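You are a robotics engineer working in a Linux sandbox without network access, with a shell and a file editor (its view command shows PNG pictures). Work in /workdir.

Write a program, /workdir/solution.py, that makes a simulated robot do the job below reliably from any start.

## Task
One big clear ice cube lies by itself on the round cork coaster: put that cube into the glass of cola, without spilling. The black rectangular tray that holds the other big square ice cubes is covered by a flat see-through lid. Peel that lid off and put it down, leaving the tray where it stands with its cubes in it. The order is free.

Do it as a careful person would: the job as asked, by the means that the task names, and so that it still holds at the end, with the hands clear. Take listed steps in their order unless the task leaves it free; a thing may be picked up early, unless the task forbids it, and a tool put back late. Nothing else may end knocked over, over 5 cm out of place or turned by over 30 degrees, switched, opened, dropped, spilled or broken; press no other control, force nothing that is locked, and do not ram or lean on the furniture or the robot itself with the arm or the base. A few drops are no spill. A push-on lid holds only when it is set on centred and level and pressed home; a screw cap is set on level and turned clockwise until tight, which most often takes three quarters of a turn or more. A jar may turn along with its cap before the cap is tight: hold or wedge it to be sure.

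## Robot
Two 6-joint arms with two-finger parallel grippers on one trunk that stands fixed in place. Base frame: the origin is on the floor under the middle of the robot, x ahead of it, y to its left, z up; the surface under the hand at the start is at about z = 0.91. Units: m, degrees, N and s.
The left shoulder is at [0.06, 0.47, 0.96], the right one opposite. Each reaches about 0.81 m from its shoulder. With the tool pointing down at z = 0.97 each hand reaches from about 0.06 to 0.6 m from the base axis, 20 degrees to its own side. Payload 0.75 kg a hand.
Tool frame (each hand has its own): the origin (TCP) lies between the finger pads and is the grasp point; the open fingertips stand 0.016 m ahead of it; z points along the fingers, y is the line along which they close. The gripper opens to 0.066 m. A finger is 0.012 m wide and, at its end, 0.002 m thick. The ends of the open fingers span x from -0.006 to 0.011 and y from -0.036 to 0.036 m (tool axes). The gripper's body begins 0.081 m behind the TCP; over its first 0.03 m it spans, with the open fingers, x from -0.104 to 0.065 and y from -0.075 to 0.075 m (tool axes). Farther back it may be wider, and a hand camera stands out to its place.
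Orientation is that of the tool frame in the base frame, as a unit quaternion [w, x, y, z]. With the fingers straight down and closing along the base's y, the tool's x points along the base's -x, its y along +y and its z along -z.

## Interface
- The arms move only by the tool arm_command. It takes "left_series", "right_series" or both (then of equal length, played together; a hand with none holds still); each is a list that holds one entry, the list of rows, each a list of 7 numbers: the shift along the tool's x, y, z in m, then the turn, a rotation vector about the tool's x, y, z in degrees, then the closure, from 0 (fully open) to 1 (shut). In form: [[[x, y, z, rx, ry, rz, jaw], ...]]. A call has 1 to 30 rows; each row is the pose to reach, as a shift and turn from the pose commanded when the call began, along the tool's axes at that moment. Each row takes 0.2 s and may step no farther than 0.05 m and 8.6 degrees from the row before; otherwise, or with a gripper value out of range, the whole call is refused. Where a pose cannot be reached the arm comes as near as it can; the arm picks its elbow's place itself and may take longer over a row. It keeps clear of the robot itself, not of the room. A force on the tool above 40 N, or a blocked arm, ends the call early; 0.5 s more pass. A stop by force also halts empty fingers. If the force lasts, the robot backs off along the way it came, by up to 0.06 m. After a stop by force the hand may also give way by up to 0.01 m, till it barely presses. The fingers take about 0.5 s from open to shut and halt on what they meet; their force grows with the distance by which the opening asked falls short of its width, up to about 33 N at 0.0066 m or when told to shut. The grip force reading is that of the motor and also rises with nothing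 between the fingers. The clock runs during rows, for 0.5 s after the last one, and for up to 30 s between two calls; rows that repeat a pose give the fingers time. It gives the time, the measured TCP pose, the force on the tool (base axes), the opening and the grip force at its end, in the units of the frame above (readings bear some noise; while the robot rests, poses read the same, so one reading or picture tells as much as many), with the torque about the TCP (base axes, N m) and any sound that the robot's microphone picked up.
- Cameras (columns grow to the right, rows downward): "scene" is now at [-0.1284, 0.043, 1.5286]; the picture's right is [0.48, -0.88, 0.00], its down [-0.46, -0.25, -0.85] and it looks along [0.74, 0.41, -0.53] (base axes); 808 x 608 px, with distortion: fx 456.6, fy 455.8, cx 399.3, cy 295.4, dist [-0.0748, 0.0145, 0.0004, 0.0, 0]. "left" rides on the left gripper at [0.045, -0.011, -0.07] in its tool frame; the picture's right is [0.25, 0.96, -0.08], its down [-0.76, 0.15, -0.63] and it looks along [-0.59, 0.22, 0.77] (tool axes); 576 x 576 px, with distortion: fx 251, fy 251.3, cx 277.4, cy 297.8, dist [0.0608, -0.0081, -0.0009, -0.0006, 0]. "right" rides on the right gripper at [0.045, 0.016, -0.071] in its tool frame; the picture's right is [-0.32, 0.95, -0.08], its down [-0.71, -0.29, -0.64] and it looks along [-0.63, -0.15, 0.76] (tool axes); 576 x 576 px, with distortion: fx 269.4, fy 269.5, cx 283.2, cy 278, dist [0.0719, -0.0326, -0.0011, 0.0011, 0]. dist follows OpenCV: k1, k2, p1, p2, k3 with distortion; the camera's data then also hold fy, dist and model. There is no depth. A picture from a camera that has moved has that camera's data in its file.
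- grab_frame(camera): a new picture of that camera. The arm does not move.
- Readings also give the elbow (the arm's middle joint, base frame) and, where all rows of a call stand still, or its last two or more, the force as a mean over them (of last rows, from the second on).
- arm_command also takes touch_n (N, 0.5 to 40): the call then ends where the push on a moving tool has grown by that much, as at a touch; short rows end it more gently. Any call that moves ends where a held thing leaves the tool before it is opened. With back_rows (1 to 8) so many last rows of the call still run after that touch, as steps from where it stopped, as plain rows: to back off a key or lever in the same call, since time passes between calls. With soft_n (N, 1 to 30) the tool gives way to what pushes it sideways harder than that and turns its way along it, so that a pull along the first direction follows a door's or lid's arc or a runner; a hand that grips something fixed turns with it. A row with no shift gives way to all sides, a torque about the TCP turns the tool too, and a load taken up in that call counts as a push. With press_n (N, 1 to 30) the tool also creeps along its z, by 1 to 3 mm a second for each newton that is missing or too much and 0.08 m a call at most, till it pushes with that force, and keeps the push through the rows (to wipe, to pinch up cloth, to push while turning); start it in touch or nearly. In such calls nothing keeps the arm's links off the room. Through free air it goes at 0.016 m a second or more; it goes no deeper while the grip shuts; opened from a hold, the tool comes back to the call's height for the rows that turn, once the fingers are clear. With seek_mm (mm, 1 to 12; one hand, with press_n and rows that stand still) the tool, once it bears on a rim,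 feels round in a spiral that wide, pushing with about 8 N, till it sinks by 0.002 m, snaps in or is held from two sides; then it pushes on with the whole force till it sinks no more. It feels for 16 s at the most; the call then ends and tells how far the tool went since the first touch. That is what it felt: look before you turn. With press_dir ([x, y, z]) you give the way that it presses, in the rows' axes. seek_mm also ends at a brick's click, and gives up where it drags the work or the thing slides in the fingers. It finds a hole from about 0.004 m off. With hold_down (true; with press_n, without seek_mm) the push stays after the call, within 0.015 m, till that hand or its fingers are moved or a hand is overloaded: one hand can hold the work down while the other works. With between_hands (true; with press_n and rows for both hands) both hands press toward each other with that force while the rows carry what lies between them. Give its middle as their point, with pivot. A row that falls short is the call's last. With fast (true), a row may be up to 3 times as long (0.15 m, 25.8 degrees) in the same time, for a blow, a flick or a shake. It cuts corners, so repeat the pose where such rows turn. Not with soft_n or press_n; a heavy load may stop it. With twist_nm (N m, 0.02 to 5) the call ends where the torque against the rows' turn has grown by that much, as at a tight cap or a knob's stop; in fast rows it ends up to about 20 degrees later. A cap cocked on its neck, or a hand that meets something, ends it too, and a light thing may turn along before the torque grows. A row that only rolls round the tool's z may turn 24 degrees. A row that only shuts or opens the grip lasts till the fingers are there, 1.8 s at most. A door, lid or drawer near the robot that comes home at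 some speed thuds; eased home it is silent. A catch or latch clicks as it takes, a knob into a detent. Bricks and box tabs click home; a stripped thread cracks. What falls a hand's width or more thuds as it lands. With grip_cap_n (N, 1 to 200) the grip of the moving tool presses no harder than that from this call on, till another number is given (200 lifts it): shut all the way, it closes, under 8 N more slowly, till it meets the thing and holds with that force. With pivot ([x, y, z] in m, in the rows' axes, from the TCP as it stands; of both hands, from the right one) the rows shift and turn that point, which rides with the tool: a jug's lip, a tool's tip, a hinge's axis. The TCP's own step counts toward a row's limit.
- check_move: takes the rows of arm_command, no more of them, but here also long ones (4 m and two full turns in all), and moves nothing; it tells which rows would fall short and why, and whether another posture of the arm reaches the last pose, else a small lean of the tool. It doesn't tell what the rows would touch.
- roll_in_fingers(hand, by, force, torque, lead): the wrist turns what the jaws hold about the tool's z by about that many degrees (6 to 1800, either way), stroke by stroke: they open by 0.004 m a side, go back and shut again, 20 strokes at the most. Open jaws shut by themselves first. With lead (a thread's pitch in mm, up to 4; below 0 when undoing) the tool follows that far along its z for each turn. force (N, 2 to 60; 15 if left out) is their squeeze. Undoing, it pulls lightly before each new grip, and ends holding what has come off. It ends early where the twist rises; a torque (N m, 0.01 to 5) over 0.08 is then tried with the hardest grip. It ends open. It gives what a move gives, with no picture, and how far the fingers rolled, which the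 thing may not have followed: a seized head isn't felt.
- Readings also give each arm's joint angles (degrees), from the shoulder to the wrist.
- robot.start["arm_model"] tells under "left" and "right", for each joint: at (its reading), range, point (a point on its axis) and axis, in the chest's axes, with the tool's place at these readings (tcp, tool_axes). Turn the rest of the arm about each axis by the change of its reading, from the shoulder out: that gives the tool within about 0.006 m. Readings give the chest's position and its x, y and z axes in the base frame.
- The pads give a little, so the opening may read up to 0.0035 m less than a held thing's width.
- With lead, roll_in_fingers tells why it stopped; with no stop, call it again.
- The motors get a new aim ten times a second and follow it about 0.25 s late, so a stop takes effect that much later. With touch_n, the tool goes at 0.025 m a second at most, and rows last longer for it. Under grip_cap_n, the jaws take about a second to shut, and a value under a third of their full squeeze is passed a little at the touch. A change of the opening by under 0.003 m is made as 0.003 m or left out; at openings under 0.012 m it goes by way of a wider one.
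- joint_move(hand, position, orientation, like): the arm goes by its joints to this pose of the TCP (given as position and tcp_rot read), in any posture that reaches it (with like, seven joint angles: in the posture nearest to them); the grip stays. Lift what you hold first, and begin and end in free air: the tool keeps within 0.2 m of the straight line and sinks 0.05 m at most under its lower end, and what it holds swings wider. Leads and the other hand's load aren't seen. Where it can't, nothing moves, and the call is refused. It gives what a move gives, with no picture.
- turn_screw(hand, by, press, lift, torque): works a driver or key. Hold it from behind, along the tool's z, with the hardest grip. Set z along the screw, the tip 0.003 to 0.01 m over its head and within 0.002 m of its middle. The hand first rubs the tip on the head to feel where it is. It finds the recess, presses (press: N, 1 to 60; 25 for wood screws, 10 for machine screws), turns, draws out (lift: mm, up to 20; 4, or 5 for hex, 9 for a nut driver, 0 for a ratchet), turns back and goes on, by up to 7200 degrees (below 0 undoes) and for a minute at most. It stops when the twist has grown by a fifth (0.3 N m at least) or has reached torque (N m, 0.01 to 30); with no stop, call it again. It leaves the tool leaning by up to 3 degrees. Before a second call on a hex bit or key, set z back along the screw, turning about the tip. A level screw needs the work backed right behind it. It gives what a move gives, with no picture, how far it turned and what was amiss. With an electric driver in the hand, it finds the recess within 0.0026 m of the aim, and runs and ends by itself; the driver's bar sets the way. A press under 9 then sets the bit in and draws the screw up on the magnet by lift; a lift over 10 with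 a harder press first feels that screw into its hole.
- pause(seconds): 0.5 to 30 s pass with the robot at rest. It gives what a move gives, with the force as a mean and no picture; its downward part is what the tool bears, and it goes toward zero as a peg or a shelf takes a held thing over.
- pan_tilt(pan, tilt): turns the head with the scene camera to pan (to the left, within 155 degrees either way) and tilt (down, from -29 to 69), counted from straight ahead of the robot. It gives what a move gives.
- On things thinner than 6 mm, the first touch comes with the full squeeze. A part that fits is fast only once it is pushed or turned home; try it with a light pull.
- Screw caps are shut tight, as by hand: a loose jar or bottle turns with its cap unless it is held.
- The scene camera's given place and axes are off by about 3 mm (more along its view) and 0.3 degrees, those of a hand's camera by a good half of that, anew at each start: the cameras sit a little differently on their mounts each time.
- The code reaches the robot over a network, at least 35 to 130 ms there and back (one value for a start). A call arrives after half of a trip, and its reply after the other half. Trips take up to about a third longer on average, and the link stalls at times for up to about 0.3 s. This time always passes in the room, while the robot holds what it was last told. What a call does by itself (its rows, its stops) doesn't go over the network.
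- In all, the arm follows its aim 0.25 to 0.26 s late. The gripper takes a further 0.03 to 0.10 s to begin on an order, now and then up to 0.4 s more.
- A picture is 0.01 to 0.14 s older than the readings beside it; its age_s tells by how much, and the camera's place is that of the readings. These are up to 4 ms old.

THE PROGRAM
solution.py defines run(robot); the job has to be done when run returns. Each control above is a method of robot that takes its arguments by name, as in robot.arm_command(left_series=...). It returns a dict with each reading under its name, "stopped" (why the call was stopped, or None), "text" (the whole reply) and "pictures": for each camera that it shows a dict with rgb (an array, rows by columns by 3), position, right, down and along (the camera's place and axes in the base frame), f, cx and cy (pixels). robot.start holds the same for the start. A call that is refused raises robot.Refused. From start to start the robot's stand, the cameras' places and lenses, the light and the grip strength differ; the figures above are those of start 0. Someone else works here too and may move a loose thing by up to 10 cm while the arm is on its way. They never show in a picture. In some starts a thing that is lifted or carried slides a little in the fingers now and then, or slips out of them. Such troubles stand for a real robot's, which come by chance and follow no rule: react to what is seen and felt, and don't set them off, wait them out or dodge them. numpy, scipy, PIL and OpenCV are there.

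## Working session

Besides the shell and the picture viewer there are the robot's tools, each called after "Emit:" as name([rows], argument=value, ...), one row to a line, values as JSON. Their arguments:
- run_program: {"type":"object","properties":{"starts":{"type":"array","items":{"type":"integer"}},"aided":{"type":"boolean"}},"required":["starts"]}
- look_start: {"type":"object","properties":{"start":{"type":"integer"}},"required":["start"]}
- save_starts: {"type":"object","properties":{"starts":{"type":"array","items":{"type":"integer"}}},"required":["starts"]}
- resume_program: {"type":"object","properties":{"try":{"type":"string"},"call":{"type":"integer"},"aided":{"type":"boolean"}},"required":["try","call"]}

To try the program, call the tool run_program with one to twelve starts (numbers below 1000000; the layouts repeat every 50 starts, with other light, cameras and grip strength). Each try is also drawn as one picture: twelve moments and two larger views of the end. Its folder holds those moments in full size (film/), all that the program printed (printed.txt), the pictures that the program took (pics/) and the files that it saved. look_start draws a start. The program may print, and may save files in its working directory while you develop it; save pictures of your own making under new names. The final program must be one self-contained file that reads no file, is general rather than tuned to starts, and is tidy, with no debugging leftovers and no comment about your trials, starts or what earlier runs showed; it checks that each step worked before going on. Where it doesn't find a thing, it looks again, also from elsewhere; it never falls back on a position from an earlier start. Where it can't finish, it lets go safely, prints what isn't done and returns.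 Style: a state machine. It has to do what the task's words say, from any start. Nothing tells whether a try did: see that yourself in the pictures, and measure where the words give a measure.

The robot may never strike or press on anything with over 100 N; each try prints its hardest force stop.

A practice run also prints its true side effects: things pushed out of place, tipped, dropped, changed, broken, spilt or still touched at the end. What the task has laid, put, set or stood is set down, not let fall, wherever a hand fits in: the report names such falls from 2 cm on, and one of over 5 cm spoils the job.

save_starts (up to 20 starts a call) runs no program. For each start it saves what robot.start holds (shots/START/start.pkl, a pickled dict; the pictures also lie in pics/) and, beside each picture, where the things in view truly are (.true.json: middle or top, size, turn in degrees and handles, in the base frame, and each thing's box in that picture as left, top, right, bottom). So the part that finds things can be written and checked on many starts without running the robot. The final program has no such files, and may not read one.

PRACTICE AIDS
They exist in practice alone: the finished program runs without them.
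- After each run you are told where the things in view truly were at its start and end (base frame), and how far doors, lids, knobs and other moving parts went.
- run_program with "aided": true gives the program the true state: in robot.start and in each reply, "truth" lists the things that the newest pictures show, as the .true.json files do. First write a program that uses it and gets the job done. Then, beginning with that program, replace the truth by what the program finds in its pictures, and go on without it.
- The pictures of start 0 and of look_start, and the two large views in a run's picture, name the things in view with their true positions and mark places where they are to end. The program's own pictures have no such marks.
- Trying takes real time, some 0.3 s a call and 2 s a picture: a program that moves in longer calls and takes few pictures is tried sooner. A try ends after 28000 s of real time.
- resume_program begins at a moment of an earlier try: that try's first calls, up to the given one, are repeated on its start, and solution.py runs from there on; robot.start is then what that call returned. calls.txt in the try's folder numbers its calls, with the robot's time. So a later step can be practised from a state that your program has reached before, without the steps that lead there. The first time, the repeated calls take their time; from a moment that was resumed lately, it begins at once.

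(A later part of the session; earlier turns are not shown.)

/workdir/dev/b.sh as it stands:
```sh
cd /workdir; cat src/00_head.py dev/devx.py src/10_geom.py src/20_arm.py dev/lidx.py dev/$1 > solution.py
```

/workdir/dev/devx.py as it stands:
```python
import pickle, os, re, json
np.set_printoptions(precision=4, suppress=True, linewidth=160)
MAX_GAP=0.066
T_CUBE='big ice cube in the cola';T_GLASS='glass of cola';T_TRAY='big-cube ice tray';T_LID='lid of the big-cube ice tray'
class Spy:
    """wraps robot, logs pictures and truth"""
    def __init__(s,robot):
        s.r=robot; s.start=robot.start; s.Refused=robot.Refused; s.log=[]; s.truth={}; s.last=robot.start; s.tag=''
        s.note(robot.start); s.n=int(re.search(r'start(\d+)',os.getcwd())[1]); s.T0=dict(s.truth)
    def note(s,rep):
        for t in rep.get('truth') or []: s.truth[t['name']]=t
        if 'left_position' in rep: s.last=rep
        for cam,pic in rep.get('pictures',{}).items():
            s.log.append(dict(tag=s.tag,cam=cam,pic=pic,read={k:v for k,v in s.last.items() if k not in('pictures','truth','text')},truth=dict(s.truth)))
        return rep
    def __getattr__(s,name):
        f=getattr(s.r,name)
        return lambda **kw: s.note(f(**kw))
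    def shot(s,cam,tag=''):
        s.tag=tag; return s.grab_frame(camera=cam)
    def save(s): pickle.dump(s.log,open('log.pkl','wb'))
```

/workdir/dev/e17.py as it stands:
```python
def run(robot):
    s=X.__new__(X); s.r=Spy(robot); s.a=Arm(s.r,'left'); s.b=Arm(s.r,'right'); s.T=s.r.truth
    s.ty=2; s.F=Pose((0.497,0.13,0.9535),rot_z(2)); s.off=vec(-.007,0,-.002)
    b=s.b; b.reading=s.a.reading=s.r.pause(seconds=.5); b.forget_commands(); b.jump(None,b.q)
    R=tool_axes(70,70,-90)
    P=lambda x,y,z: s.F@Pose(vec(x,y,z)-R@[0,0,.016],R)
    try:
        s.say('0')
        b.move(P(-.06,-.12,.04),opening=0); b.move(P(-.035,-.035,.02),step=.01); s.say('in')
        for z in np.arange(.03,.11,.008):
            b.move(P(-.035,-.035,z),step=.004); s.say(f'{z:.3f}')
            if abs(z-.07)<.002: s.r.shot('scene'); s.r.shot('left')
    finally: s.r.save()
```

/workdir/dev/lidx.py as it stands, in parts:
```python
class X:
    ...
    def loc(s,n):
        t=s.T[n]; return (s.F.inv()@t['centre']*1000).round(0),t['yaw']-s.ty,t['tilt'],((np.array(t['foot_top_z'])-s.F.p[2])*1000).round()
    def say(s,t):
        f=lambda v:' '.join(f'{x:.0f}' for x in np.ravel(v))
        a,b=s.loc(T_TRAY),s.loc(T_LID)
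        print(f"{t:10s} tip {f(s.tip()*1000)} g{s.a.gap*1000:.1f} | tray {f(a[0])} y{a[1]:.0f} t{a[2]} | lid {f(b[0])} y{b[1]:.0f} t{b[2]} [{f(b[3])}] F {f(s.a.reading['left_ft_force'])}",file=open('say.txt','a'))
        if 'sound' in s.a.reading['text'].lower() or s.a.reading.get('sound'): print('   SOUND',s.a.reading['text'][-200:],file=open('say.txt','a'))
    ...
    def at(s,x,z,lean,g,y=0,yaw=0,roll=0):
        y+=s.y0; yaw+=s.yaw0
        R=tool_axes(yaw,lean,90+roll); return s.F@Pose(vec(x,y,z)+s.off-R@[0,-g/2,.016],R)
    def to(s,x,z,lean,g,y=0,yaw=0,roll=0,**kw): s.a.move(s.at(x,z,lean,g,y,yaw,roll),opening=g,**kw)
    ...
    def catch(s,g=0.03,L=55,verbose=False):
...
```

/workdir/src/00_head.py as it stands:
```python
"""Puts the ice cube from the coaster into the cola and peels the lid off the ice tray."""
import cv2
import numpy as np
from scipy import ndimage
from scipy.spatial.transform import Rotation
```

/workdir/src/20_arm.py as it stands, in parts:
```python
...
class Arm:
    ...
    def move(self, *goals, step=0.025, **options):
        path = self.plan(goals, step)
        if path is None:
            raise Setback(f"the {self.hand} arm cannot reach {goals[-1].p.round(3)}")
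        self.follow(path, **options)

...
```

Emit:
resume_program(try="017_start5", call=36, aided=true)

```text
start 5: the program crashed; ended at 59 s after 2 calls; force stops 0; side effects: cube tray lid is still touched; picture: runs/019_start5/film.png
truly, at the start (base frame, m): big ice cube in the cola middle [0.394, -0.071, 0.929], turned -92.0 degrees; glass of cola middle [0.429, 0.327, 0.949], turned -77.0 degrees; big-cube ice tray middle [0.497, 0.13, 0.928], turned 2.0 degrees; lid of the big-cube ice tray middle [0.497, 0.13, 0.953], turned 2.0 degrees; lid of the spare ice tray middle [0.604, -0.387, 0.953], turned -84.0 degrees; spare ice tray middle [0.604, -0.387, 0.928], turned -84.0 degrees; coaster middle [0.394, -0.071, 0.906], turned -92.0 degrees
truly, at the end (base frame, m): big ice cube in the cola middle [0.394, -0.071, 0.929], turned -92.0 degrees; glass of cola middle [0.429, 0.327, 0.949], turned -77.0 degrees; big-cube ice tray middle [0.477, 0.132, 0.929], turned -3.0 degrees; lid of the big-cube ice tray middle [0.514, 0.13, 0.981], turned -3.0 degrees; big ice cube middle [0.479, 0.158, 0.929], turned -3.0 degrees; big ice cube middle [0.53, 0.156, 0.929], turned -3.0 degrees; big ice cube middle [0.476, 0.107, 0.929], turned -3.0 degrees; big ice cube middle [0.528, 0.105, 0.929], turned -3.0 degrees; big ice cube middle [0.425, 0.109, 0.928], turned -3.0 degrees; coaster middle [0.394, -0.071, 0.906], turned -92.0 degrees; domed top of the ice ball mould middle [0.625, -0.093, 0.943], turned -60.0 degrees; ice ball mould middle [0.625, -0.093, 0.915], turned -60.0 degrees; top drawer unit drawer middle [0.471, -0.081, 0.772], slid to 0.0 (shut 0.0, open 0.475); left unit drawer middle [0.453, 0.451, 0.772], slid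 to 0.0 (shut 0.0, open 0.475); twisted glass middle [0.797, -0.241, 0.949], turned -96.0 degrees; lid of the spare ice tray middle [0.604, -0.387, 0.953], turned -84.0 degrees
truly, parts that move: top drawer unit drawer slides from 0 (shut) to 475 (open) mm: 0 at the start, 0 to 0 on the way, 0 at the end; second drawer unit drawer slides from 0 (shut) to 475 (open) mm: 0 at the start, 0 to 0 on the way, 0 at the end; left unit drawer slides from 0 (shut) to 475 (open) mm: 0 at the start, 0 to 0 on the way, 0 at the end
Traceback (most recent call last):
  File "solution.py", line 310, in run
    b.move(P(-.06,-.12,.04),opening=0); b.move(P(-.035,-.035,.02),step=.01); s.say('in')
    ~~~~~~^^^^^^^^^^^^^^^^^^^^^^^^^^^^
  File "solution.py", line 244, in move
    raise Setback(f"the {self.hand} arm cannot reach {goals[-1].p.round(3)}")
<run_path>.Setback: the right arm cannot reach [ 0.437 -0.006  0.999]
```

```bash
cd /workdir && cat runs/019*/say.txt
```

```text
0          tip -6 35 88 g1.4 | tray -20 3 -24 y-5 t0 | lid 17 -1 27 y-5 t61 [-50 105] F -19 16 -14
```

```bash
cd /workdir/dev; sed -i 's/R=tool_axes(70,70,-90)/R=tool_axes(70,66,-45)/; s/b.move(P(-.06,-.12,.04),opening=0)/b.move(P(-.04,-.12,.04),opening=0)/' e17.py; sh b.sh e17.py
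```

```text
(no output)
```

Emit:
resume_program(try="017_start5", call=35, aided=true)

```text
start 5: the program ran to its end; ended at 76 s after 16 calls; force stops 0; side effects: cube tray lid is still touched; picture: runs/020_start5/film.png
truly, at the start (base frame, m): big ice cube in the cola middle [0.394, -0.071, 0.929], turned -92.0 degrees; glass of cola middle [0.429, 0.327, 0.949], turned -77.0 degrees; big-cube ice tray middle [0.497, 0.13, 0.928], turned 2.0 degrees; lid of the big-cube ice tray middle [0.497, 0.13, 0.953], turned 2.0 degrees; lid of the spare ice tray middle [0.604, -0.387, 0.953], turned -84.0 degrees; spare ice tray middle [0.604, -0.387, 0.928], turned -84.0 degrees; coaster middle [0.394, -0.071, 0.906], turned -92.0 degrees
truly, at the end (base frame, m): big ice cube in the cola middle [0.394, -0.071, 0.929], turned -92.0 degrees; glass of cola middle [0.429, 0.327, 0.949], turned -77.0 degrees; big-cube ice tray middle [0.487, 0.133, 0.928], turned -3.0 degrees; lid of the big-cube ice tray middle [0.514, 0.131, 0.982], turned -3.0 degrees; big ice cube middle [0.489, 0.159, 0.928], turned -3.0 degrees; big ice cube middle [0.435, 0.109, 0.928], turned -3.0 degrees; big ice cube middle [0.486, 0.107, 0.928], turned -3.0 degrees; big ice cube middle [0.54, 0.156, 0.928], turned -3.0 degrees; big ice cube middle [0.537, 0.105, 0.928], turned -3.0 degrees; floor of the far left cell of the big-cube ice tra middle [0.437, 0.161, 0.904], slid to -0.0 (shut 0.0, open 0.03); coaster middle [0.394, -0.071, 0.906], turned -92.0 degrees; domed top of the ice ball mould middle [0.625, -0.093, 0.943], turned -60.0 degrees; ice ball mould middle [0.625, -0.093, 0.915], turned -60.0 degrees; top drawer unit drawer middle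 [0.471, -0.081, 0.772], slid to 0.0 (shut 0.0, open 0.475); left unit drawer middle [0.453, 0.451, 0.772], slid to 0.0 (shut 0.0, open 0.475)
truly, parts that move: top drawer unit drawer slides from 0 (shut) to 475 (open) mm: 0 at the start, 0 to 0 on the way, 0 at the end; second drawer unit drawer slides from 0 (shut) to 475 (open) mm: 0 at the start, 0 to 0 on the way, 0 at the end; left unit drawer slides from 0 (shut) to 475 (open) mm: 0 at the start, 0 to 0 on the way, 0 at the end; floor of the far left cell of the big-cube ice tra slides from 0 (shut) to 30 (open) mm: -0 at the start, -0 to -0 on the way, -0 at the end
```

```bash
cd /workdir && cat runs/020*/say.txt
```

```text
0          tip -10 36 82 g1.4 | tray -10 3 -25 y-5 t0 | lid 19 0 26 y-5 t52 [-46 101] F -16 14 -11
in         tip -10 36 82 g1.4 | tray -10 3 -25 y-5 t0 | lid 20 0 26 y-5 t52 [-47 101] F -16 14 -11
0.030      tip -10 36 82 g1.4 | tray -10 3 -25 y-5 t0 | lid 20 0 26 y-5 t52 [-46 101] F -16 14 -11
0.038      tip -10 36 82 g1.4 | tray -10 3 -25 y-5 t0 | lid 19 0 26 y-5 t52 [-46 101] F -16 14 -11
0.046      tip -10 36 82 g1.4 | tray -10 3 -25 y-5 t0 | lid 19 0 26 y-5 t52 [-46 101] F -16 14 -11
0.054      tip -10 36 82 g1.4 | tray -10 3 -25 y-5 t0 | lid 20 0 27 y-5 t51 [-45 101] F -16 14 -11
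0.062      tip -10 36 82 g1.4 | tray -10 3 -25 y-5 t0 | lid 22 0 27 y-5 t51 [-45 101] F -16 14 -11
0.070      tip -10 36 82 g1.4 | tray -10 3 -25 y-5 t0 | lid 23 0 27 y-5 t52 [-45 101] F -16 14 -11
0.078      tip -10 36 82 g1.4 | tray -10 3 -25 y-5 t0 | lid 25 0 26 y-5 t54 [-46 101] F -16 14 -11
0.086      tip -10 36 82 g1.4 | tray -10 3 -25 y-5 t0 | lid 27 0 26 y-5 t57 [-48 101] F -16 14 -11
0.094      tip -10 36 82 g1.4 | tray -10 3 -25 y-5 t0 | lid 27 0 26 y-5 t57 [-48 101] F -16 14 -11
0.102      tip -10 36 82 g1.4 | tray -10 3 -25 y-5 t0 | lid 17 0 28 y-5 t48 [-43 101] F -16 14 -11
```

```bash
cd /workdir && tail -n 36 runs/013_start5/calls.txt | head -16| cut -c1-100 | tr '\n' ';'; cd dev; sed -i 's/P(-.035,-.035,/P(-.062,-.035,/g; s/P(-.04,-.12,.04)/P(-.06,-.12,.04)/; s/P(-.062,-.035,.02)/P(-.062,-.035,.015)/; s/np.arange(.03,.11,.008)/np.arange(.022,.08,.008)/' e17.py; sh b.sh e17.py; cat e17.py
```

```text
30 51.5 s grab_frame;31 53.3 s arm_command;32 53.4 s grab_frame;33 55.2 s arm_command;34 57.0 s arm_command;35 57.1 s grab_frame;36 58.9 s arm_command;37 60.7 s arm_command;38 60.8 s grab_frame;39 62.4 s arm_command;40 64.0 s arm_command;41 64.0 s grab_frame;42 65.6 s arm_command;43 67.2 s arm_command;44 67.3 s grab_frame;45 68.9 s arm_command;def run(robot):
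    s=X.__new__(X); s.r=Spy(robot); s.a=Arm(s.r,'left'); s.b=Arm(s.r,'right'); s.T=s.r.truth
    s.ty=2; s.F=Pose((0.497,0.13,0.9535),rot_z(2)); s.off=vec(-.007,0,-.002)
    b=s.b; b.reading=s.a.reading=s.r.pause(seconds=.5); b.forget_commands(); b.jump(None,b.q)
    R=tool_axes(70,66,-45)
    P=lambda x,y,z: s.F@Pose(vec(x,y,z)-R@[0,0,.016],R)
    try:
        s.say('0')
        b.move(P(-.06,-.12,.04),opening=0); b.move(P(-.062,-.035,.015),step=.01); s.say('in')
        for z in np.arange(.022,.08,.008):
            b.move(P(-.062,-.035,z),step=.004); s.say(f'{z:.3f}')
            if abs(z-.07)<.002: s.r.shot('scene'); s.r.shot('left')
    finally: s.r.save()
```

Emit:
resume_program(try="013_start5", call=40, aided=true)

```text
start 5: the program ran to its end; ended at 82 s after 14 calls; force stops 0; side effects: cube tray lid is still touched; picture: runs/021_start5/film.png
truly, at the start (base frame, m): big ice cube in the cola middle [0.394, -0.071, 0.929], turned -92.0 degrees; glass of cola middle [0.429, 0.327, 0.949], turned -77.0 degrees; big-cube ice tray middle [0.497, 0.13, 0.928], turned 2.0 degrees; lid of the big-cube ice tray middle [0.497, 0.13, 0.953], turned 2.0 degrees; lid of the spare ice tray middle [0.604, -0.387, 0.953], turned -84.0 degrees; spare ice tray middle [0.604, -0.387, 0.928], turned -84.0 degrees; coaster middle [0.394, -0.071, 0.906], turned -92.0 degrees
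truly, at the end (base frame, m): big ice cube in the cola middle [0.394, -0.071, 0.929], turned -92.0 degrees; glass of cola middle [0.429, 0.327, 0.949], turned -77.0 degrees; big-cube ice tray middle [0.497, 0.136, 0.928], turned -4.0 degrees; lid of the big-cube ice tray middle [0.524, 0.133, 0.987], turned -1.0 degrees; big ice cube middle [0.445, 0.114, 0.928], turned -4.0 degrees; big ice cube middle [0.5, 0.161, 0.928], turned -4.0 degrees; big ice cube middle [0.496, 0.111, 0.928], turned -4.0 degrees; big ice cube middle [0.551, 0.158, 0.928], turned -4.0 degrees; big ice cube middle [0.548, 0.107, 0.928], turned -4.0 degrees; floor of the far left cell of the big-cube ice tra middle [0.448, 0.166, 0.904], slid to -0.0 (shut 0.0, open 0.03); coaster middle [0.394, -0.071, 0.906], turned -92.0 degrees; domed top of the ice ball mould middle [0.625, -0.093, 0.943], turned -60.0 degrees; ice ball mould middle [0.625, -0.093, 0.915], turned -60.0 degrees; top drawer unit drawer middle [0.471, -0.081, 0.772], slid to 0.0 (shut 0.0, open 0.475); left unit drawer middle [0.453, 0.451, 0.772], slid to 0.0 (shut 0.0, open 0.475); second drawer unit drawer middle [0.471, -0.081, 0.628], slid to 0.0 (shut 0.0, open 0.475)
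truly, parts that move: top drawer unit drawer slides from 0 (shut) to 475 (open) mm: 0 at the start, 0 to 0 on the way, 0 at the end; second drawer unit drawer slides from 0 (shut) to 475 (open) mm: 0 at the start, 0 to 0 on the way, 0 at the end; left unit drawer slides from 0 (shut) to 475 (open) mm: 0 at the start, 0 to 0 on the way, 0 at the end; floor of the far left cell of the big-cube ice tra slides from 0 (shut) to 30 (open) mm: -0 at the start, -0 to -0 on the way, -0 at the end
```

```bash
cd /workdir && cat runs/021*/say.txt
```

```text
0          tip -11 0 72 g1.8 | tray 1 5 -25 y-5 t0 | lid 14 2 32 y-2 t22 [-26 91] F 14 -14 1
in         tip -11 0 72 g1.8 | tray 1 5 -25 y-5 t0 | lid 15 1 32 y-2 t22 [-26 91] F 14 -14 1
0.022      tip -11 0 72 g1.8 | tray 1 5 -25 y-5 t0 | lid 15 1 32 y-2 t22 [-26 91] F 14 -14 1
0.030      tip -11 0 72 g1.8 | tray 1 5 -25 y-5 t0 | lid 15 1 32 y-2 t24 [-27 93] F 14 -14 1
0.038      tip -11 0 72 g1.8 | tray 0 6 -25 y-6 t0 | lid 15 1 32 y-2 t26 [-28 93] F 14 -14 1
0.046      tip -11 0 72 g1.8 | tray 0 6 -25 y-6 t0 | lid 24 2 31 y-2 t35 [-32 95] F 14 -14 1
0.054      tip -11 0 72 g1.8 | tray 0 6 -25 y-6 t0 | lid 24 2 31 y-2 t35 [-32 95] F 14 -14 1
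0.062      tip -11 0 72 g1.8 | tray 0 6 -25 y-6 t0 | lid 25 2 31 y-2 t35 [-32 95] F 14 -14 1
0.070      tip -11 0 72 g1.8 | tray 0 6 -25 y-6 t0 | lid 25 2 31 y-2 t35 [-32 95] F 14 -14 1
0.078      tip -11 0 72 g1.8 | tray 0 6 -25 y-6 t0 | lid 27 2 33 y-3 t38 [-30 97] F 14 -14 1
```

```bash
cd /workdir/dev && cat > e18.py <<'EOF'
def run(robot):
    s=X(robot); a=s.a; k=s.r.n//50
    L,wig={1:(50,0),2:(30,0),3:(50,1),4:(30,1)}[k]
    def d_piv():
        t=np.radians(s.loc(T_LID)[2]); z=85*np.sin(t)+3.5*np.cos(t)+s.loc(T_LID)[3][0]-(s.loc(T_TRAY)[0][2]+25)
        return z/max(np.sin(t),.05)
    lift=lambda: s.loc(T_TRAY)[0][2]+25
    def stage(x,z,free,name):
        t0=None
        for i in range(40):
            if free(): break
            if lift()<3: z+=.003; s.to(x,z,L,0,step=.0015)
            else:
                if t0 is None: t0=a.reading['time']; s.say(name+' up')
                if wig: a.move(*[s.at(x,z,L,0,y=y) for y in (.005,-.005,.005,-.005,0)],step=.004)
                else: a.reading=s.r.pause(seconds=3)
        s.say(f"{name} {'free' if free() else 'STUCK'} after {0 if t0 is None else a.reading['time']-t0:.0f}s")
    try:
        s.catch()
        s.to(-.067,.010,55,.03,step=.003)
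        s.to(-.066,.016,55,0,rest=4); s.say('shut')
        x1=-.020-.0003*L
        s.to(-.058,.03,55,0,step=.003); s.to(-.047,.038,(55+L)/2,0,step=.003); s.to(x1,.04,L,0,step=.003); s.say('arc')
        stage(x1,.04,lambda: s.loc(T_LID)[2]-s.loc(T_TRAY)[2]>7,'S1')
        s.to(0,.062,L,0,step=.003); s.say('arc2')
        stage(0,.062,lambda: d_piv()>40,'S2')
        for x,z,l in ((15,90,55),(30,105,60),(40,120,65),(45,135,70),(45,160,70)):
            s.to(x/1e3,z/1e3,l,0,step=.004); s.say(f'L{l}')
    except Setback as e: s.say(str(e)[:70])
    finally: s.r.save()
EOF
sh b.sh e18.py
```

```text
(no output)
```

Emit:
run_program(starts=[51,54,101,104,151,154,201,204], aided=true)

```text
start 51: the program ran to its end; ended at 120 s after 61 calls; force stops 0; side effects: cube tray lid is still touched; picture: runs/022_start51/film.png
truly, at the start (base frame, m): big ice cube in the cola middle [0.433, 0.095, 0.931], turned -89.0 degrees; glass of cola middle [0.446, 0.54, 0.951], turned -75.0 degrees; big-cube ice tray middle [0.53, 0.319, 0.931], turned 6.0 degrees; lid of the big-cube ice tray middle [0.53, 0.319, 0.955], turned 6.0 degrees; coaster middle [0.433, 0.095, 0.908], turned -89.0 degrees; kitchen scale tare button middle [0.66, -0.557, 0.924], slid to -0.0 (shut 0.0, open 0.002)
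truly, at the end (base frame, m): big ice cube in the cola middle [0.433, 0.095, 0.931], turned -89.0 degrees; glass of cola middle [0.446, 0.54, 0.951], turned -75.0 degrees; big-cube ice tray middle [0.524, 0.328, 0.931], turned 6.0 degrees; lid of the big-cube ice tray middle [0.615, 0.331, 1.065], turned 9.0 degrees; big ice cube middle [0.579, 0.308, 0.931], turned 6.0 degrees; big ice cube middle [0.574, 0.358, 0.931], turned 6.0 degrees; big ice cube middle [0.528, 0.302, 0.931], turned 6.0 degrees; big ice cube middle [0.523, 0.353, 0.931], turned 6.0 degrees; big ice cube middle [0.477, 0.296, 0.931], turned 6.0 degrees; domed top of the ice ball mould middle [0.672, 0.105, 0.946], turned -57.0 degrees; sliver of ice middle [0.716, 0.128, 0.944], turned -61.0 degrees; ice ball mould middle [0.672, 0.105, 0.918], turned -57.0 degrees; coaster middle [0.433, 0.095, 0.908], turned -89.0 degrees; top drawer unit drawer middle [0.517, 0.107, 0.775], slid to 0.0 (shut 0.0, open 0.475); kitchen scale tare button middle [0.66, -0.557, 0.924], slid to -0.0 (shut 0.0, open 0.002)
truly, parts that move: kitchen scale tare button slides from 0 (shut) to 2 (open) mm: -0 at the start, -0 to -0 on the way, -0 at the end; top drawer unit drawer slides from 0 (shut) to 475 (open) mm: 0 at the start, 0 to 0 on the way, 0 at the end; left unit drawer slides from 0 (shut) to 475 (open) mm: 0 at the start, 0 to 0 on the way, 0 at the end; second drawer unit drawer slides from 0 (shut) to 475 (open) mm: 0 at the start, 0 to 0 on the way, 0 at the end

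start 54: the program ran to its end; ended at 105 s after 57 calls; force stops 0; side effects: cube tray lid is still touched; picture: runs/022_start54/film.png
truly, at the start (base frame, m): big ice cube in the cola middle [0.392, 0.182, 0.927], turned -90.0 degrees; glass of cola middle [0.458, 0.618, 0.947], turned -82.0 degrees; big-cube ice tray middle [0.508, 0.388, 0.926], turned 3.0 degrees; coaster middle [0.392, 0.182, 0.904], turned -90.0 degrees; lid of the big-cube ice tray middle [0.508, 0.388, 0.951], turned 3.0 degrees; kitchen scale tare button middle [0.591, -0.494, 0.92], slid to -0.0 (shut 0.0, open 0.002); kitchen scale middle [0.674, -0.435, 0.91], turned -87.0 degrees
truly, at the end (base frame, m): big ice cube in the cola middle [0.392, 0.182, 0.927], turned -90.0 degrees; glass of cola middle [0.458, 0.618, 0.947], turned -82.0 degrees; big-cube ice tray middle [0.497, 0.385, 0.926], turned 4.0 degrees; lid of the big-cube ice tray middle [0.587, 0.394, 1.059], turned 0.0 degrees; big ice cube middle [0.548, 0.414, 0.926], turned 4.0 degrees; big ice cube middle [0.551, 0.364, 0.926], turned 4.0 degrees; big ice cube middle [0.495, 0.411, 0.926], turned 4.0 degrees; big ice cube middle [0.498, 0.36, 0.926], turned 4.0 degrees; big ice cube middle [0.449, 0.357, 0.926], turned 4.0 degrees; domed top of the ice ball mould middle [0.639, 0.167, 0.941], turned -60.0 degrees; sliver of ice middle [0.684, 0.187, 0.939], turned -64.0 degrees; ice ball mould middle [0.639, 0.167, 0.913], turned -60.0 degrees; coaster middle [0.392, 0.182, 0.904], turned -90.0 degrees; kitchen scale tare button middle [0.591, -0.494, 0.92], slid to -0.0 (shut 0.0, open 0.002); top drawer unit drawer middle [0.484, 0.177, 0.77], slid to 0.0 (shut 0.0, open 0.475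); kitchen scale middle [0.674, -0.435, 0.91], turned -87.0 degrees
truly, parts that move: kitchen scale tare button slides from 0 (shut) to 2 (open) mm: -0 at the start, -0 to -0 on the way, -0 at the end; top drawer unit drawer slides from 0 (shut) to 475 (open) mm: 0 at the start, 0 to 0 on the way, 0 at the end; left unit drawer slides from 0 (shut) to 475 (open) mm: 0 at the start, 0 to 0 on the way, 0 at the end; second drawer unit drawer slides from 0 (shut) to 475 (open) mm: 0 at the start, 0 to 0 on the way, 0 at the end

start 101: the program ran to its end; ended at 105 s after 56 calls; force stops 0; side effects: cube tray lid is still touched; picture: runs/022_start101/film.png
truly, at the start (base frame, m): big ice cube in the cola middle [0.433, 0.095, 0.931], turned -89.0 degrees; glass of cola middle [0.446, 0.54, 0.951], turned -75.0 degrees; big-cube ice tray middle [0.53, 0.319, 0.931], turned 6.0 degrees; lid of the big-cube ice tray middle [0.53, 0.319, 0.955], turned 6.0 degrees; coaster middle [0.433, 0.095, 0.908], turned -89.0 degrees; kitchen scale tare button middle [0.66, -0.557, 0.924], slid to -0.0 (shut 0.0, open 0.002)
truly, at the end (base frame, m): big ice cube in the cola middle [0.433, 0.095, 0.931], turned -89.0 degrees; glass of cola middle [0.446, 0.54, 0.951], turned -75.0 degrees; big-cube ice tray middle [0.521, 0.33, 0.931], turned 7.0 degrees; lid of the big-cube ice tray middle [0.611, 0.335, 1.064], turned 11.0 degrees; big ice cube middle [0.576, 0.31, 0.931], turned 7.0 degrees; big ice cube middle [0.57, 0.361, 0.931], turned 7.0 degrees; big ice cube middle [0.525, 0.305, 0.931], turned 7.0 degrees; big ice cube middle [0.519, 0.355, 0.931], turned 7.0 degrees; big ice cube middle [0.474, 0.299, 0.931], turned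 7.0 degrees; domed top of the ice ball mould middle [0.672, 0.105, 0.946], turned -57.0 degrees; sliver of ice middle [0.716, 0.128, 0.944], turned -61.0 degrees; ice ball mould middle [0.672, 0.105, 0.918], turned -57.0 degrees; coaster middle [0.433, 0.095, 0.908], turned -89.0 degrees; top drawer unit drawer middle [0.517, 0.107, 0.775], slid to 0.0 (shut 0.0, open 0.475); kitchen scale tare button middle [0.66, -0.557, 0.924], slid to -0.0 (shut 0.0, open 0.002)
truly, parts that move: kitchen scale tare button slides from 0 (shut) to 2 (open) mm: -0 at the start, -0 to -0 on the way, -0 at the end; top drawer unit drawer slides from 0 (shut) to 475 (open) mm: 0 at the start, 0 to 0 on the way, 0 at the end; left unit drawer slides from 0 (shut) to 475 (open) mm: 0 at the start, 0 to 0 on the way, 0 at the end; second drawer unit drawer slides from 0 (shut) to 475 (open) mm: 0 at the start, 0 to 0 on the way, 0 at the end

start 104: the program ran to its end; ended at 141 s after 68 calls; force stops 0; side effects: cube tray lid is still touched; picture: runs/022_start104/film.png
truly, at the start (base frame, m): big ice cube in the cola middle [0.392, 0.182, 0.927], turned -90.0 degrees; glass of cola middle [0.458, 0.618, 0.947], turned -82.0 degrees; big-cube ice tray middle [0.508, 0.388, 0.926], turned 3.0 degrees; lid of the big-cube ice tray middle [0.508, 0.388, 0.951], turned 3.0 degrees; kitchen scale tare button middle [0.591, -0.494, 0.92], slid to -0.0 (shut 0.0, open 0.002); coaster middle [0.392, 0.182, 0.904], turned -90.0 degrees; kitchen scale middle [0.674, -0.435, 0.91], turned -87.0 degrees
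truly, at the end (base frame, m): big ice cube in the cola middle [0.392, 0.182, 0.927], turned -90.0 degrees; glass of cola middle [0.458, 0.618, 0.947], turned -82.0 degrees; big-cube ice tray middle [0.5, 0.387, 0.926], turned 2.0 degrees; lid of the big-cube ice tray middle [0.579, 0.393, 1.058], turned -4.0 degrees; big ice cube middle [0.551, 0.414, 0.926], turned 2.0 degrees; big ice cube middle [0.553, 0.363, 0.926], turned 2.0 degrees; big ice cube middle [0.5, 0.413, 0.926], turned 2.0 degrees; big ice cube middle [0.502, 0.362, 0.926], turned 2.0 degrees; big ice cube middle [0.45, 0.36, 0.926], turned 2.0 degrees; domed top of the ice ball mould middle [0.639, 0.167, 0.941], turned -60.0 degrees; ice ball mould middle [0.639, 0.167, 0.913], turned -60.0 degrees; coaster middle [0.392, 0.182, 0.904], turned -90.0 degrees; kitchen scale tare button middle [0.591, -0.494, 0.92], slid to -0.0 (shut 0.0, open 0.002); top drawer unit drawer middle [0.484, 0.177, 0.77], slid to 0.0 (shut 0.0, open 0.475); kitchen scale middle [0.674, -0.435, 0.91], turned -87.0 degrees
truly, parts that move: kitchen scale tare button slides from 0 (shut) to 2 (open) mm: -0 at the start, -0 to -0 on the way, -0 at the end; top drawer unit drawer slides from 0 (shut) to 475 (open) mm: 0 at the start, 0 to 0 on the way, 0 at the end; left unit drawer slides from 0 (shut) to 475 (open) mm: 0 at the start, 0 to 0 on the way, 0 at the end; second drawer unit drawer slides from 0 (shut) to 475 (open) mm: 0 at the start, 0 to 0 on the way, 0 at the end

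start 151: the program ran to its end; ended at 134 s after 68 calls; force stops 0; side effects: cube tray lid is still touched; picture: runs/022_start151/film.png
truly, at the start (base frame, m): big ice cube in the cola middle [0.433, 0.095, 0.931], turned -89.0 degrees; glass of cola middle [0.446, 0.54, 0.951], turned -75.0 degrees; big-cube ice tray middle [0.53, 0.319, 0.931], turned 6.0 degrees; lid of the big-cube ice tray middle [0.53, 0.319, 0.955], turned 6.0 degrees; coaster middle [0.433, 0.095, 0.908], turned -89.0 degrees; kitchen scale tare button middle [0.66, -0.557, 0.924], slid to -0.0 (shut 0.0, open 0.002)
truly, at the end (base frame, m): big ice cube in the cola middle [0.433, 0.095, 0.931], turned -89.0 degrees; glass of cola middle [0.446, 0.54, 0.951], turned -75.0 degrees; big-cube ice tray middle [0.522, 0.328, 0.931], turned 7.0 degrees; lid of the big-cube ice tray middle [0.611, 0.333, 1.065], turned 10.0 degrees; big ice cube middle [0.577, 0.308, 0.931], turned 7.0 degrees; big ice cube middle [0.571, 0.359, 0.931], turned 7.0 degrees; big ice cube middle [0.526, 0.303, 0.931], turned 7.0 degrees; big ice cube middle [0.52, 0.353, 0.931], turned 7.0 degrees; big ice cube middle [0.475, 0.296, 0.931], turned 7.0 degrees; domed top of the ice ball mould middle [0.672, 0.105, 0.946], turned -57.0 degrees; sliver of ice middle [0.716, 0.128, 0.944], turned -61.0 degrees; ice ball mould middle [0.672, 0.105, 0.918], turned -57.0 degrees; coaster middle [0.433, 0.095, 0.908], turned -89.0 degrees; top drawer unit drawer middle [0.517, 0.107, 0.775], slid to 0.0 (shut 0.0, open 0.475); kitchen scale tare button middle [0.66, -0.557, 0.924], slid to -0.0 (shut 0.0, open 0.002)
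truly, parts that move: kitchen scale tare button slides from 0 (shut) to 2 (open) mm: -0 at the start, -0 to -0 on the way, -0 at the end; top drawer unit drawer slides from 0 (shut) to 475 (open) mm: 0 at the start, 0 to 0 on the way, 0 at the end; left unit drawer slides from 0 (shut) to 475 (open) mm: 0 at the start, 0 to 0 on the way, 0 at the end; second drawer unit drawer slides from 0 (shut) to 475 (open) mm: 0 at the start, 0 to 0 on the way, 0 at the end

start 154: the program ran to its end; ended at 145 s after 69 calls; force stops 0; side effects: cube tray lid is still touched; picture: runs/022_start154/film.png
truly, at the start (base frame, m): big ice cube in the cola middle [0.392, 0.182, 0.927], turned -90.0 degrees; glass of cola middle [0.458, 0.618, 0.947], turned -82.0 degrees; big-cube ice tray middle [0.508, 0.388, 0.926], turned 3.0 degrees; lid of the big-cube ice tray middle [0.508, 0.388, 0.951], turned 3.0 degrees; coaster middle [0.392, 0.182, 0.904], turned -90.0 degrees; kitchen scale tare button middle [0.591, -0.494, 0.92], slid to -0.0 (shut 0.0, open 0.002); kitchen scale middle [0.674, -0.435, 0.91], turned -87.0 degrees
truly, at the end (base frame, m): big ice cube in the cola middle [0.392, 0.182, 0.927], turned -90.0 degrees; glass of cola middle [0.458, 0.618, 0.947], turned -82.0 degrees; big-cube ice tray middle [0.496, 0.385, 0.926], turned 5.0 degrees; lid of the big-cube ice tray middle [0.587, 0.393, 1.06], turned 0.0 degrees; big ice cube middle [0.546, 0.415, 0.926], turned 5.0 degrees; big ice cube middle [0.55, 0.364, 0.926], turned 5.0 degrees; big ice cube middle [0.495, 0.411, 0.926], turned 5.0 degrees; big ice cube middle [0.499, 0.36, 0.926], turned 5.0 degrees; big ice cube middle [0.448, 0.356, 0.926], turned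 4.0 degrees; domed top of the ice ball mould middle [0.639, 0.167, 0.941], turned -60.0 degrees; ice ball mould middle [0.639, 0.167, 0.913], turned -60.0 degrees; coaster middle [0.392, 0.182, 0.904], turned -90.0 degrees; kitchen scale tare button middle [0.591, -0.494, 0.92], slid to -0.0 (shut 0.0, open 0.002); top drawer unit drawer middle [0.484, 0.177, 0.77], slid to 0.0 (shut 0.0, open 0.475); wall cupboard light button middle [0.811, 0.172, 1.376], slid to -0.0 (shut 0.0, open 0.002); kitchen scale middle [0.674, -0.435, 0.91], turned -87.0 degrees
truly, parts that move: kitchen scale tare button slides from 0 (shut) to 2 (open) mm: -0 at the start, -0 to -0 on the way, -0 at the end; top drawer unit drawer slides from 0 (shut) to 475 (open) mm: 0 at the start, 0 to 0 on the way, 0 at the end; left unit drawer slides from 0 (shut) to 475 (open) mm: 0 at the start, 0 to 0 on the way, 0 at the end; second drawer unit drawer slides from 0 (shut) to 475 (open) mm: 0 at the start, 0 to 0 on the way, 0 at the end; wall cupboard light button slides from 0 (shut) to 2 (open) mm: -0 at the start, -0 to -0 on the way, -0 at the end

start 201: the program ran to its end; ended at 158 s after 74 calls; force stops 0; side effects: cube tray lid is still touched; picture: runs/022_start201/film.png
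truly, at the start (base frame, m): big ice cube in the cola middle [0.433, 0.095, 0.931], turned -89.0 degrees; glass of cola middle [0.446, 0.54, 0.951], turned -75.0 degrees; big-cube ice tray middle [0.53, 0.319, 0.931], turned 6.0 degrees; lid of the big-cube ice tray middle [0.53, 0.319, 0.955], turned 6.0 degrees; kitchen scale tare button middle [0.66, -0.557, 0.924], slid to -0.0 (shut 0.0, open 0.002); coaster middle [0.433, 0.095, 0.908], turned -89.0 degrees
truly, at the end (base frame, m): big ice cube in the cola middle [0.433, 0.095, 0.931], turned -89.0 degrees; glass of cola middle [0.446, 0.54, 0.951], turned -75.0 degrees; big-cube ice tray middle [0.517, 0.324, 0.931], turned 7.0 degrees; lid of the big-cube ice tray middle [0.608, 0.332, 1.066], turned 11.0 degrees; big ice cube middle [0.571, 0.305, 0.931], turned 7.0 degrees; big ice cube middle [0.564, 0.355, 0.931], turned 7.0 degrees; big ice cube middle [0.52, 0.298, 0.931], turned 7.0 degrees; big ice cube middle [0.513, 0.349, 0.931], turned 7.0 degrees; big ice cube middle [0.469, 0.292, 0.931], turned 7.0 degrees; domed top of the ice ball mould middle [0.672, 0.105, 0.946], turned -57.0 degrees; ice ball mould middle [0.672, 0.105, 0.918], turned -57.0 degrees; coaster middle [0.433, 0.095, 0.908], turned -89.0 degrees; top drawer unit drawer middle [0.517, 0.107, 0.775], slid to 0.0 (shut 0.0, open 0.475); kitchen scale tare button middle [0.66, -0.557, 0.924], slid to -0.0 (shut 0.0, open 0.002)
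truly, parts that move: kitchen scale tare button slides from 0 (shut) to 2 (open) mm: -0 at the start, -0 to -0 on the way, -0 at the end; top drawer unit drawer slides from 0 (shut) to 475 (open) mm: 0 at the start, 0 to 0 on the way, 0 at the end; left unit drawer slides from 0 (shut) to 475 (open) mm: 0 at the start, 0 to 0 on the way, 0 at the end; second drawer unit drawer slides from 0 (shut) to 475 (open) mm: 0 at the start, 0 to 0 on the way, 0 at the end

start 204: the program ran to its end; ended at 134 s after 69 calls; force stops 0; side effects: cube tray lid is still touched; picture: runs/022_start204/film.png
truly, at the start (base frame, m): big ice cube in the cola middle [0.392, 0.182, 0.927], turned -90.0 degrees; glass of cola middle [0.458, 0.618, 0.947], turned -82.0 degrees; big-cube ice tray middle [0.508, 0.388, 0.926], turned 3.0 degrees; coaster middle [0.392, 0.182, 0.904], turned -90.0 degrees; lid of the big-cube ice tray middle [0.508, 0.388, 0.951], turned 3.0 degrees; kitchen scale tare button middle [0.591, -0.494, 0.92], slid to -0.0 (shut 0.0, open 0.002); kitchen scale middle [0.674, -0.435, 0.91], turned -87.0 degrees
truly, at the end (base frame, m): big ice cube in the cola middle [0.392, 0.182, 0.927], turned -90.0 degrees; glass of cola middle [0.458, 0.618, 0.947], turned -82.0 degrees; big-cube ice tray middle [0.492, 0.385, 0.926], turned 5.0 degrees; lid of the big-cube ice tray middle [0.586, 0.393, 1.063], turned 1.0 degrees; big ice cube middle [0.541, 0.415, 0.926], turned 5.0 degrees; big ice cube middle [0.545, 0.364, 0.926], turned 5.0 degrees; big ice cube middle [0.494, 0.36, 0.926], turned 5.0 degrees; big ice cube middle [0.49, 0.411, 0.926], turned 5.0 degrees; big ice cube middle [0.443, 0.356, 0.926], turned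 5.0 degrees; domed top of the ice ball mould middle [0.639, 0.167, 0.941], turned -60.0 degrees; sliver of ice middle [0.684, 0.187, 0.939], turned -64.0 degrees; ice ball mould middle [0.639, 0.167, 0.913], turned -60.0 degrees; coaster middle [0.392, 0.182, 0.904], turned -90.0 degrees; kitchen scale tare button middle [0.591, -0.494, 0.92], slid to -0.0 (shut 0.0, open 0.002); top drawer unit drawer middle [0.484, 0.177, 0.77], slid to 0.0 (shut 0.0, open 0.475); kitchen scale middle [0.674, -0.435, 0.91], turned -87.0 degrees
truly, parts that move: kitchen scale tare button slides from 0 (shut) to 2 (open) mm: -0 at the start, -0 to -0 on the way, -0 at the end; top drawer unit drawer slides from 0 (shut) to 475 (open) mm: 0 at the start, 0 to 0 on the way, 0 at the end; left unit drawer slides from 0 (shut) to 475 (open) mm: 0 at the start, 0 to 0 on the way, 0 at the end; second drawer unit drawer slides from 0 (shut) to 475 (open) mm: 0 at the start, 0 to 0 on the way, 0 at the end
```

```bash
cd /workdir && for n in 51 54 101 104 151 154 201 204; do echo == $n; cat runs/022_start$n/say.txt | sed 's/ F .*//; s/ g[0-9.]* / /'| tail -n +3; done
```

```text
== 51
arc        tip -35 -0 42 | tray -1 2 -25 y-1 t0 | lid 2 2 28 y-1 t0 [-4 60]
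S1 free after 0s tip -36 0 48 | tray 0 3 -25 y-2 t0 | lid 26 2 22 y-2 t21 [-22 68]
arc2       tip -1 -1 62 | tray 0 3 -25 y-2 t0 | lid 50 1 20 y-2 t37 [-40 82]
S2 up      tip -0 0 76 | tray -6 6 -22 y-1 t3 | lid 51 4 26 y1 t52 [-43 98]
S2 free after 42s tip 0 -0 88 | tray -8 6 -22 y-2 t3 | lid 49 4 35 y2 t59 [-37 110]
L55        tip 14 0 87 | tray -7 7 -25 y-1 t0 | lid 56 4 30 y3 t68 [-46 108]
L60        tip 29 -1 98 | tray -7 8 -25 y-1 t0 | lid 58 4 43 y13 t80 [-37 124]
L65        tip 40 -1 114 | tray -8 9 -20 y0 t4 | lid 58 6 57 y71 t89 [-25 142]
L70        tip 45 -2 125 | tray -10 9 -15 y0 t8 | lid 55 5 68 y131 t93 [-18 152]
L70        tip 45 -2 157 | tray -5 10 -25 y0 t0 | lid 87 3 110 y3 t55 [37 180]
== 54
arc        tip -36 -0 41 | tray -2 0 -25 y0 t0 | lid 1 -0 28 y0 t0 [-4 60]
S1 free after 0s tip -36 -1 47 | tray -1 0 -25 y1 t0 | lid 24 -0 19 y1 t24 [-27 67]
arc2       tip -1 0 61 | tray -1 0 -25 y1 t0 | lid 52 1 20 y0 t39 [-40 81]
S2 up      tip -1 2 74 | tray -9 0 -22 y2 t2 | lid 48 3 26 y0 t49 [-41 95]
S2 free after 31s tip -1 2 85 | tray -11 -0 -22 y2 t2 | lid 46 3 34 y0 t56 [-36 107]
L55        tip 14 2 86 | tray -10 -1 -25 y2 t0 | lid 53 2 30 y-3 t67 [-45 107]
L60        tip 30 2 99 | tray -10 -1 -25 y2 t0 | lid 52 2 43 y-7 t78 [-36 125]
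L65        tip 41 2 116 | tray -11 -2 -25 y1 t0 | lid 79 3 66 y-1 t56 [-5 139]
L70        tip 46 1 131 | tray -11 -2 -25 y1 t0 | lid 79 1 81 y-3 t60 [6 157]
L70        tip 45 1 156 | tray -11 -2 -25 y1 t0 | lid 79 2 107 y-3 t60 [32 182]
== 101
arc        tip -30 1 42 | tray 2 3 -25 y-2 t0 | lid 4 4 31 y-2 t0 [-4 66]
S1 free after 0s tip -31 1 48 | tray 2 4 -25 y-3 t0 | lid 9 3 30 y-3 t8 [-13 72]
arc2       tip -1 -1 62 | tray 2 4 -25 y-3 t0 | lid 50 1 24 y-3 t35 [-37 86]
S2 up      tip -1 1 77 | tray -7 6 -22 y-3 t2 | lid 50 3 30 y-2 t51 [-42 104]
S2 free after 30s tip -1 0 86 | tray -9 6 -23 y-3 t2 | lid 47 2 36 y-2 t56 [-37 112]
L55        tip 13 -3 86 | tray -9 8 -25 y-2 t0 | lid 55 3 31 y4 t70 [-46 110]
L60        tip 30 -1 101 | tray -8 10 -25 y-1 t0 | lid 56 6 45 y13 t80 [-35 128]
L65        tip 40 -0 113 | tray -10 11 -20 y0 t4 | lid 57 8 56 y55 t88 [-27 140]
L70        tip 45 -0 128 | tray -8 12 -25 y1 t0 | lid 94 7 84 y3 t48 [16 150]
L70        tip 44 -0 157 | tray -8 12 -25 y1 t0 | lid 82 7 108 y5 t61 [30 183]
== 104
arc        tip -29 -1 44 | tray -2 0 -25 y0 t0 | lid 2 -0 32 y0 t1 [-5 68]
S1 free after 0s tip -30 -1 50 | tray -1 0 -25 y0 t0 | lid 25 1 23 y1 t24 [-28 75]
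arc2       tip -1 -1 62 | tray -1 0 -25 y0 t0 | lid 45 1 24 y1 t34 [-37 87]
S2 up      tip -1 1 74 | tray -10 3 -22 y1 t2 | lid 46 3 27 y0 t51 [-45 99]
S2 free after 64s tip -1 1 89 | tray -12 2 -22 y1 t2 | lid 45 4 37 y0 t61 [-38 115]
L55        tip 16 1 87 | tray -12 1 -25 y0 t0 | lid 54 2 31 y-6 t74 [-47 111]
L60        tip 30 1 98 | tray -11 1 -25 y0 t0 | lid 54 2 44 y-18 t83 [-36 125]
L65        tip 41 2 114 | tray -13 1 -19 y0 t5 | lid 55 2 58 y-116 t91 [-24 143]
L70        tip 46 0 128 | tray -15 -1 -13 y-1 t9 | lid 53 1 71 y-156 t97 [-14 157]
L70        tip 45 -1 157 | tray -8 -1 -25 y-1 t0 | lid 71 1 107 y-7 t71 [24 188]
== 151
arc        tip -35 0 42 | tray 1 3 -25 y-2 t0 | lid 5 2 28 y-2 t1 [-5 62]
S1 up      tip -36 0 47 | tray 3 4 -22 y-3 t2 | lid 8 3 31 y-3 t4 [-6 70]
S1 free after 20s tip -37 -1 55 | tray 3 2 -25 y-2 t0 | lid 23 1 18 y-1 t35 [-38 76]
arc2       tip -2 -2 61 | tray 3 2 -25 y-2 t0 | lid 52 1 20 y-2 t40 [-41 82]
S2 up      tip -1 1 73 | tray -1 5 -22 y-1 t2 | lid 55 4 26 y0 t51 [-42 96]
S2 free after 33s tip -1 0 89 | tray -10 6 -22 y-2 t3 | lid 48 4 36 y2 t65 [-38 112]
L55        tip 14 -1 87 | tray -9 6 -25 y-2 t0 | lid 55 4 32 y4 t73 [-45 110]
L60        tip 29 -1 99 | tray -9 7 -25 y-1 t0 | lid 58 5 44 y20 t84 [-36 126]
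L65        tip 40 -0 114 | tray -11 9 -19 y0 t5 | lid 56 6 58 y117 t91 [-24 142]
L70        tip 45 0 126 | tray -7 10 -25 y1 t0 | lid 66 7 74 y13 t77 [-11 158]
L70        tip 44 -1 157 | tray -7 10 -25 y1 t0 | lid 82 5 108 y4 t61 [31 184]
== 154
arc        tip -35 -0 42 | tray -2 0 -25 y0 t0 | lid 2 -0 28 y1 t1 [-5 61]
S1 up      tip -37 -0 47 | tray 1 -0 -22 y1 t2 | lid 5 1 31 y1 t3 [-5 68]
S1 free after 29s tip -36 0 55 | tray 0 0 -25 y1 t0 | lid 21 1 19 y0 t34 [-37 77]
arc2       tip -1 1 61 | tray -1 1 -25 y1 t0 | lid 47 2 20 y0 t38 [-41 81]
S2 up      tip -0 1 72 | tray -4 1 -22 y1 t2 | lid 51 2 24 y0 t52 [-44 93]
S2 free after 36s tip -0 2 89 | tray -11 -0 -25 y3 t0 | lid 45 3 36 y-1 t65 [-36 111]
L55        tip 15 1 91 | tray -12 -1 -25 y2 t0 | lid 53 1 35 y-7 t77 [-43 115]
L60        tip 30 2 102 | tray -12 -2 -25 y2 t0 | lid 50 2 47 y-15 t84 [-34 131]
L65        tip 41 1 119 | tray -12 -2 -25 y2 t0 | lid 84 3 73 y-2 t51 [5 139]
L70        tip 46 1 132 | tray -12 -2 -25 y2 t0 | lid 80 2 83 y-3 t60 [7 157]
L70        tip 45 0 157 | tray -12 -2 -25 y2 t0 | lid 79 1 109 y-3 t60 [33 184]
== 201
arc        tip -29 3 42 | tray 0 3 -25 y-2 t0 | lid 3 3 31 y-2 t0 [-4 66]
S1 up      tip -30 3 50 | tray 3 4 -21 y-3 t3 | lid 8 3 35 y-3 t4 [-6 76]
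S1 free after 28s tip -30 -1 59 | tray 2 -0 -25 y-3 t0 | lid 20 -1 22 y-3 t35 [-39 84]
arc2       tip -2 -2 62 | tray 2 -0 -25 y-3 t0 | lid 41 -2 23 y-3 t38 [-41 88]
S2 up      tip -2 2 75 | tray -9 4 -22 y-2 t2 | lid 42 2 25 y-2 t56 [-49 102]
S2 free after 53s tip -1 -2 92 | tray -15 2 -25 y-2 t0 | lid 43 -2 38 y0 t69 [-41 118]
L55        tip 13 -4 91 | tray -15 2 -25 y-2 t0 | lid 48 -1 37 y17 t86 [-43 118]
L60        tip 28 -1 97 | tray -12 6 -25 y1 t0 | lid 56 4 42 y64 t89 [-38 124]
L65        tip 40 -1 117 | tray -12 6 -25 y1 t0 | lid 51 5 62 y98 t90 [-22 146]
L70        tip 45 -2 129 | tray -12 6 -25 y1 t0 | lid 73 4 78 y7 t67 [-2 158]
L70        tip 44 -2 158 | tray -12 6 -25 y1 t0 | lid 79 5 110 y5 t61 [33 185]
== 204
arc        tip -29 -1 43 | tray 3 -0 -25 y0 t0 | lid 6 1 32 y1 t1 [-4 68]
S1 up      tip -32 -0 52 | tray 5 -0 -21 y1 t3 | lid 10 -1 36 y1 t4 [-6 77]
S1 free after 26s tip -31 -0 58 | tray 7 -0 -25 y2 t0 | lid 26 1 24 y1 t30 [-33 83]
arc2       tip -1 0 61 | tray 7 -0 -25 y2 t0 | lid 54 1 24 y1 t34 [-36 87]
S2 up      tip -1 1 75 | tray -3 0 -22 y2 t2 | lid 52 2 28 y1 t50 [-42 99]
S2 free after 26s tip -1 -1 92 | tray -17 -2 -22 y2 t2 | lid 46 1 38 y0 t65 [-39 117]
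L55        tip 15 1 92 | tray -16 -1 -25 y2 t0 | lid 54 1 36 y-17 t85 [-44 117]
L60        tip 29 1 102 | tray -16 -2 -25 y2 t0 | lid 46 3 46 y-15 t84 [-37 129]
L65        tip 40 1 118 | tray -16 -2 -25 y2 t0 | lid 75 2 66 y-3 t65 [-12 145]
L70        tip 47 -0 134 | tray -16 -2 -25 y2 t0 | lid 80 2 89 y-2 t59 [15 163]
L70        tip 45 -1 156 | tray -16 -2 -25 y2 t0 | lid 78 1 111 y-2 t59 [37 186]
```

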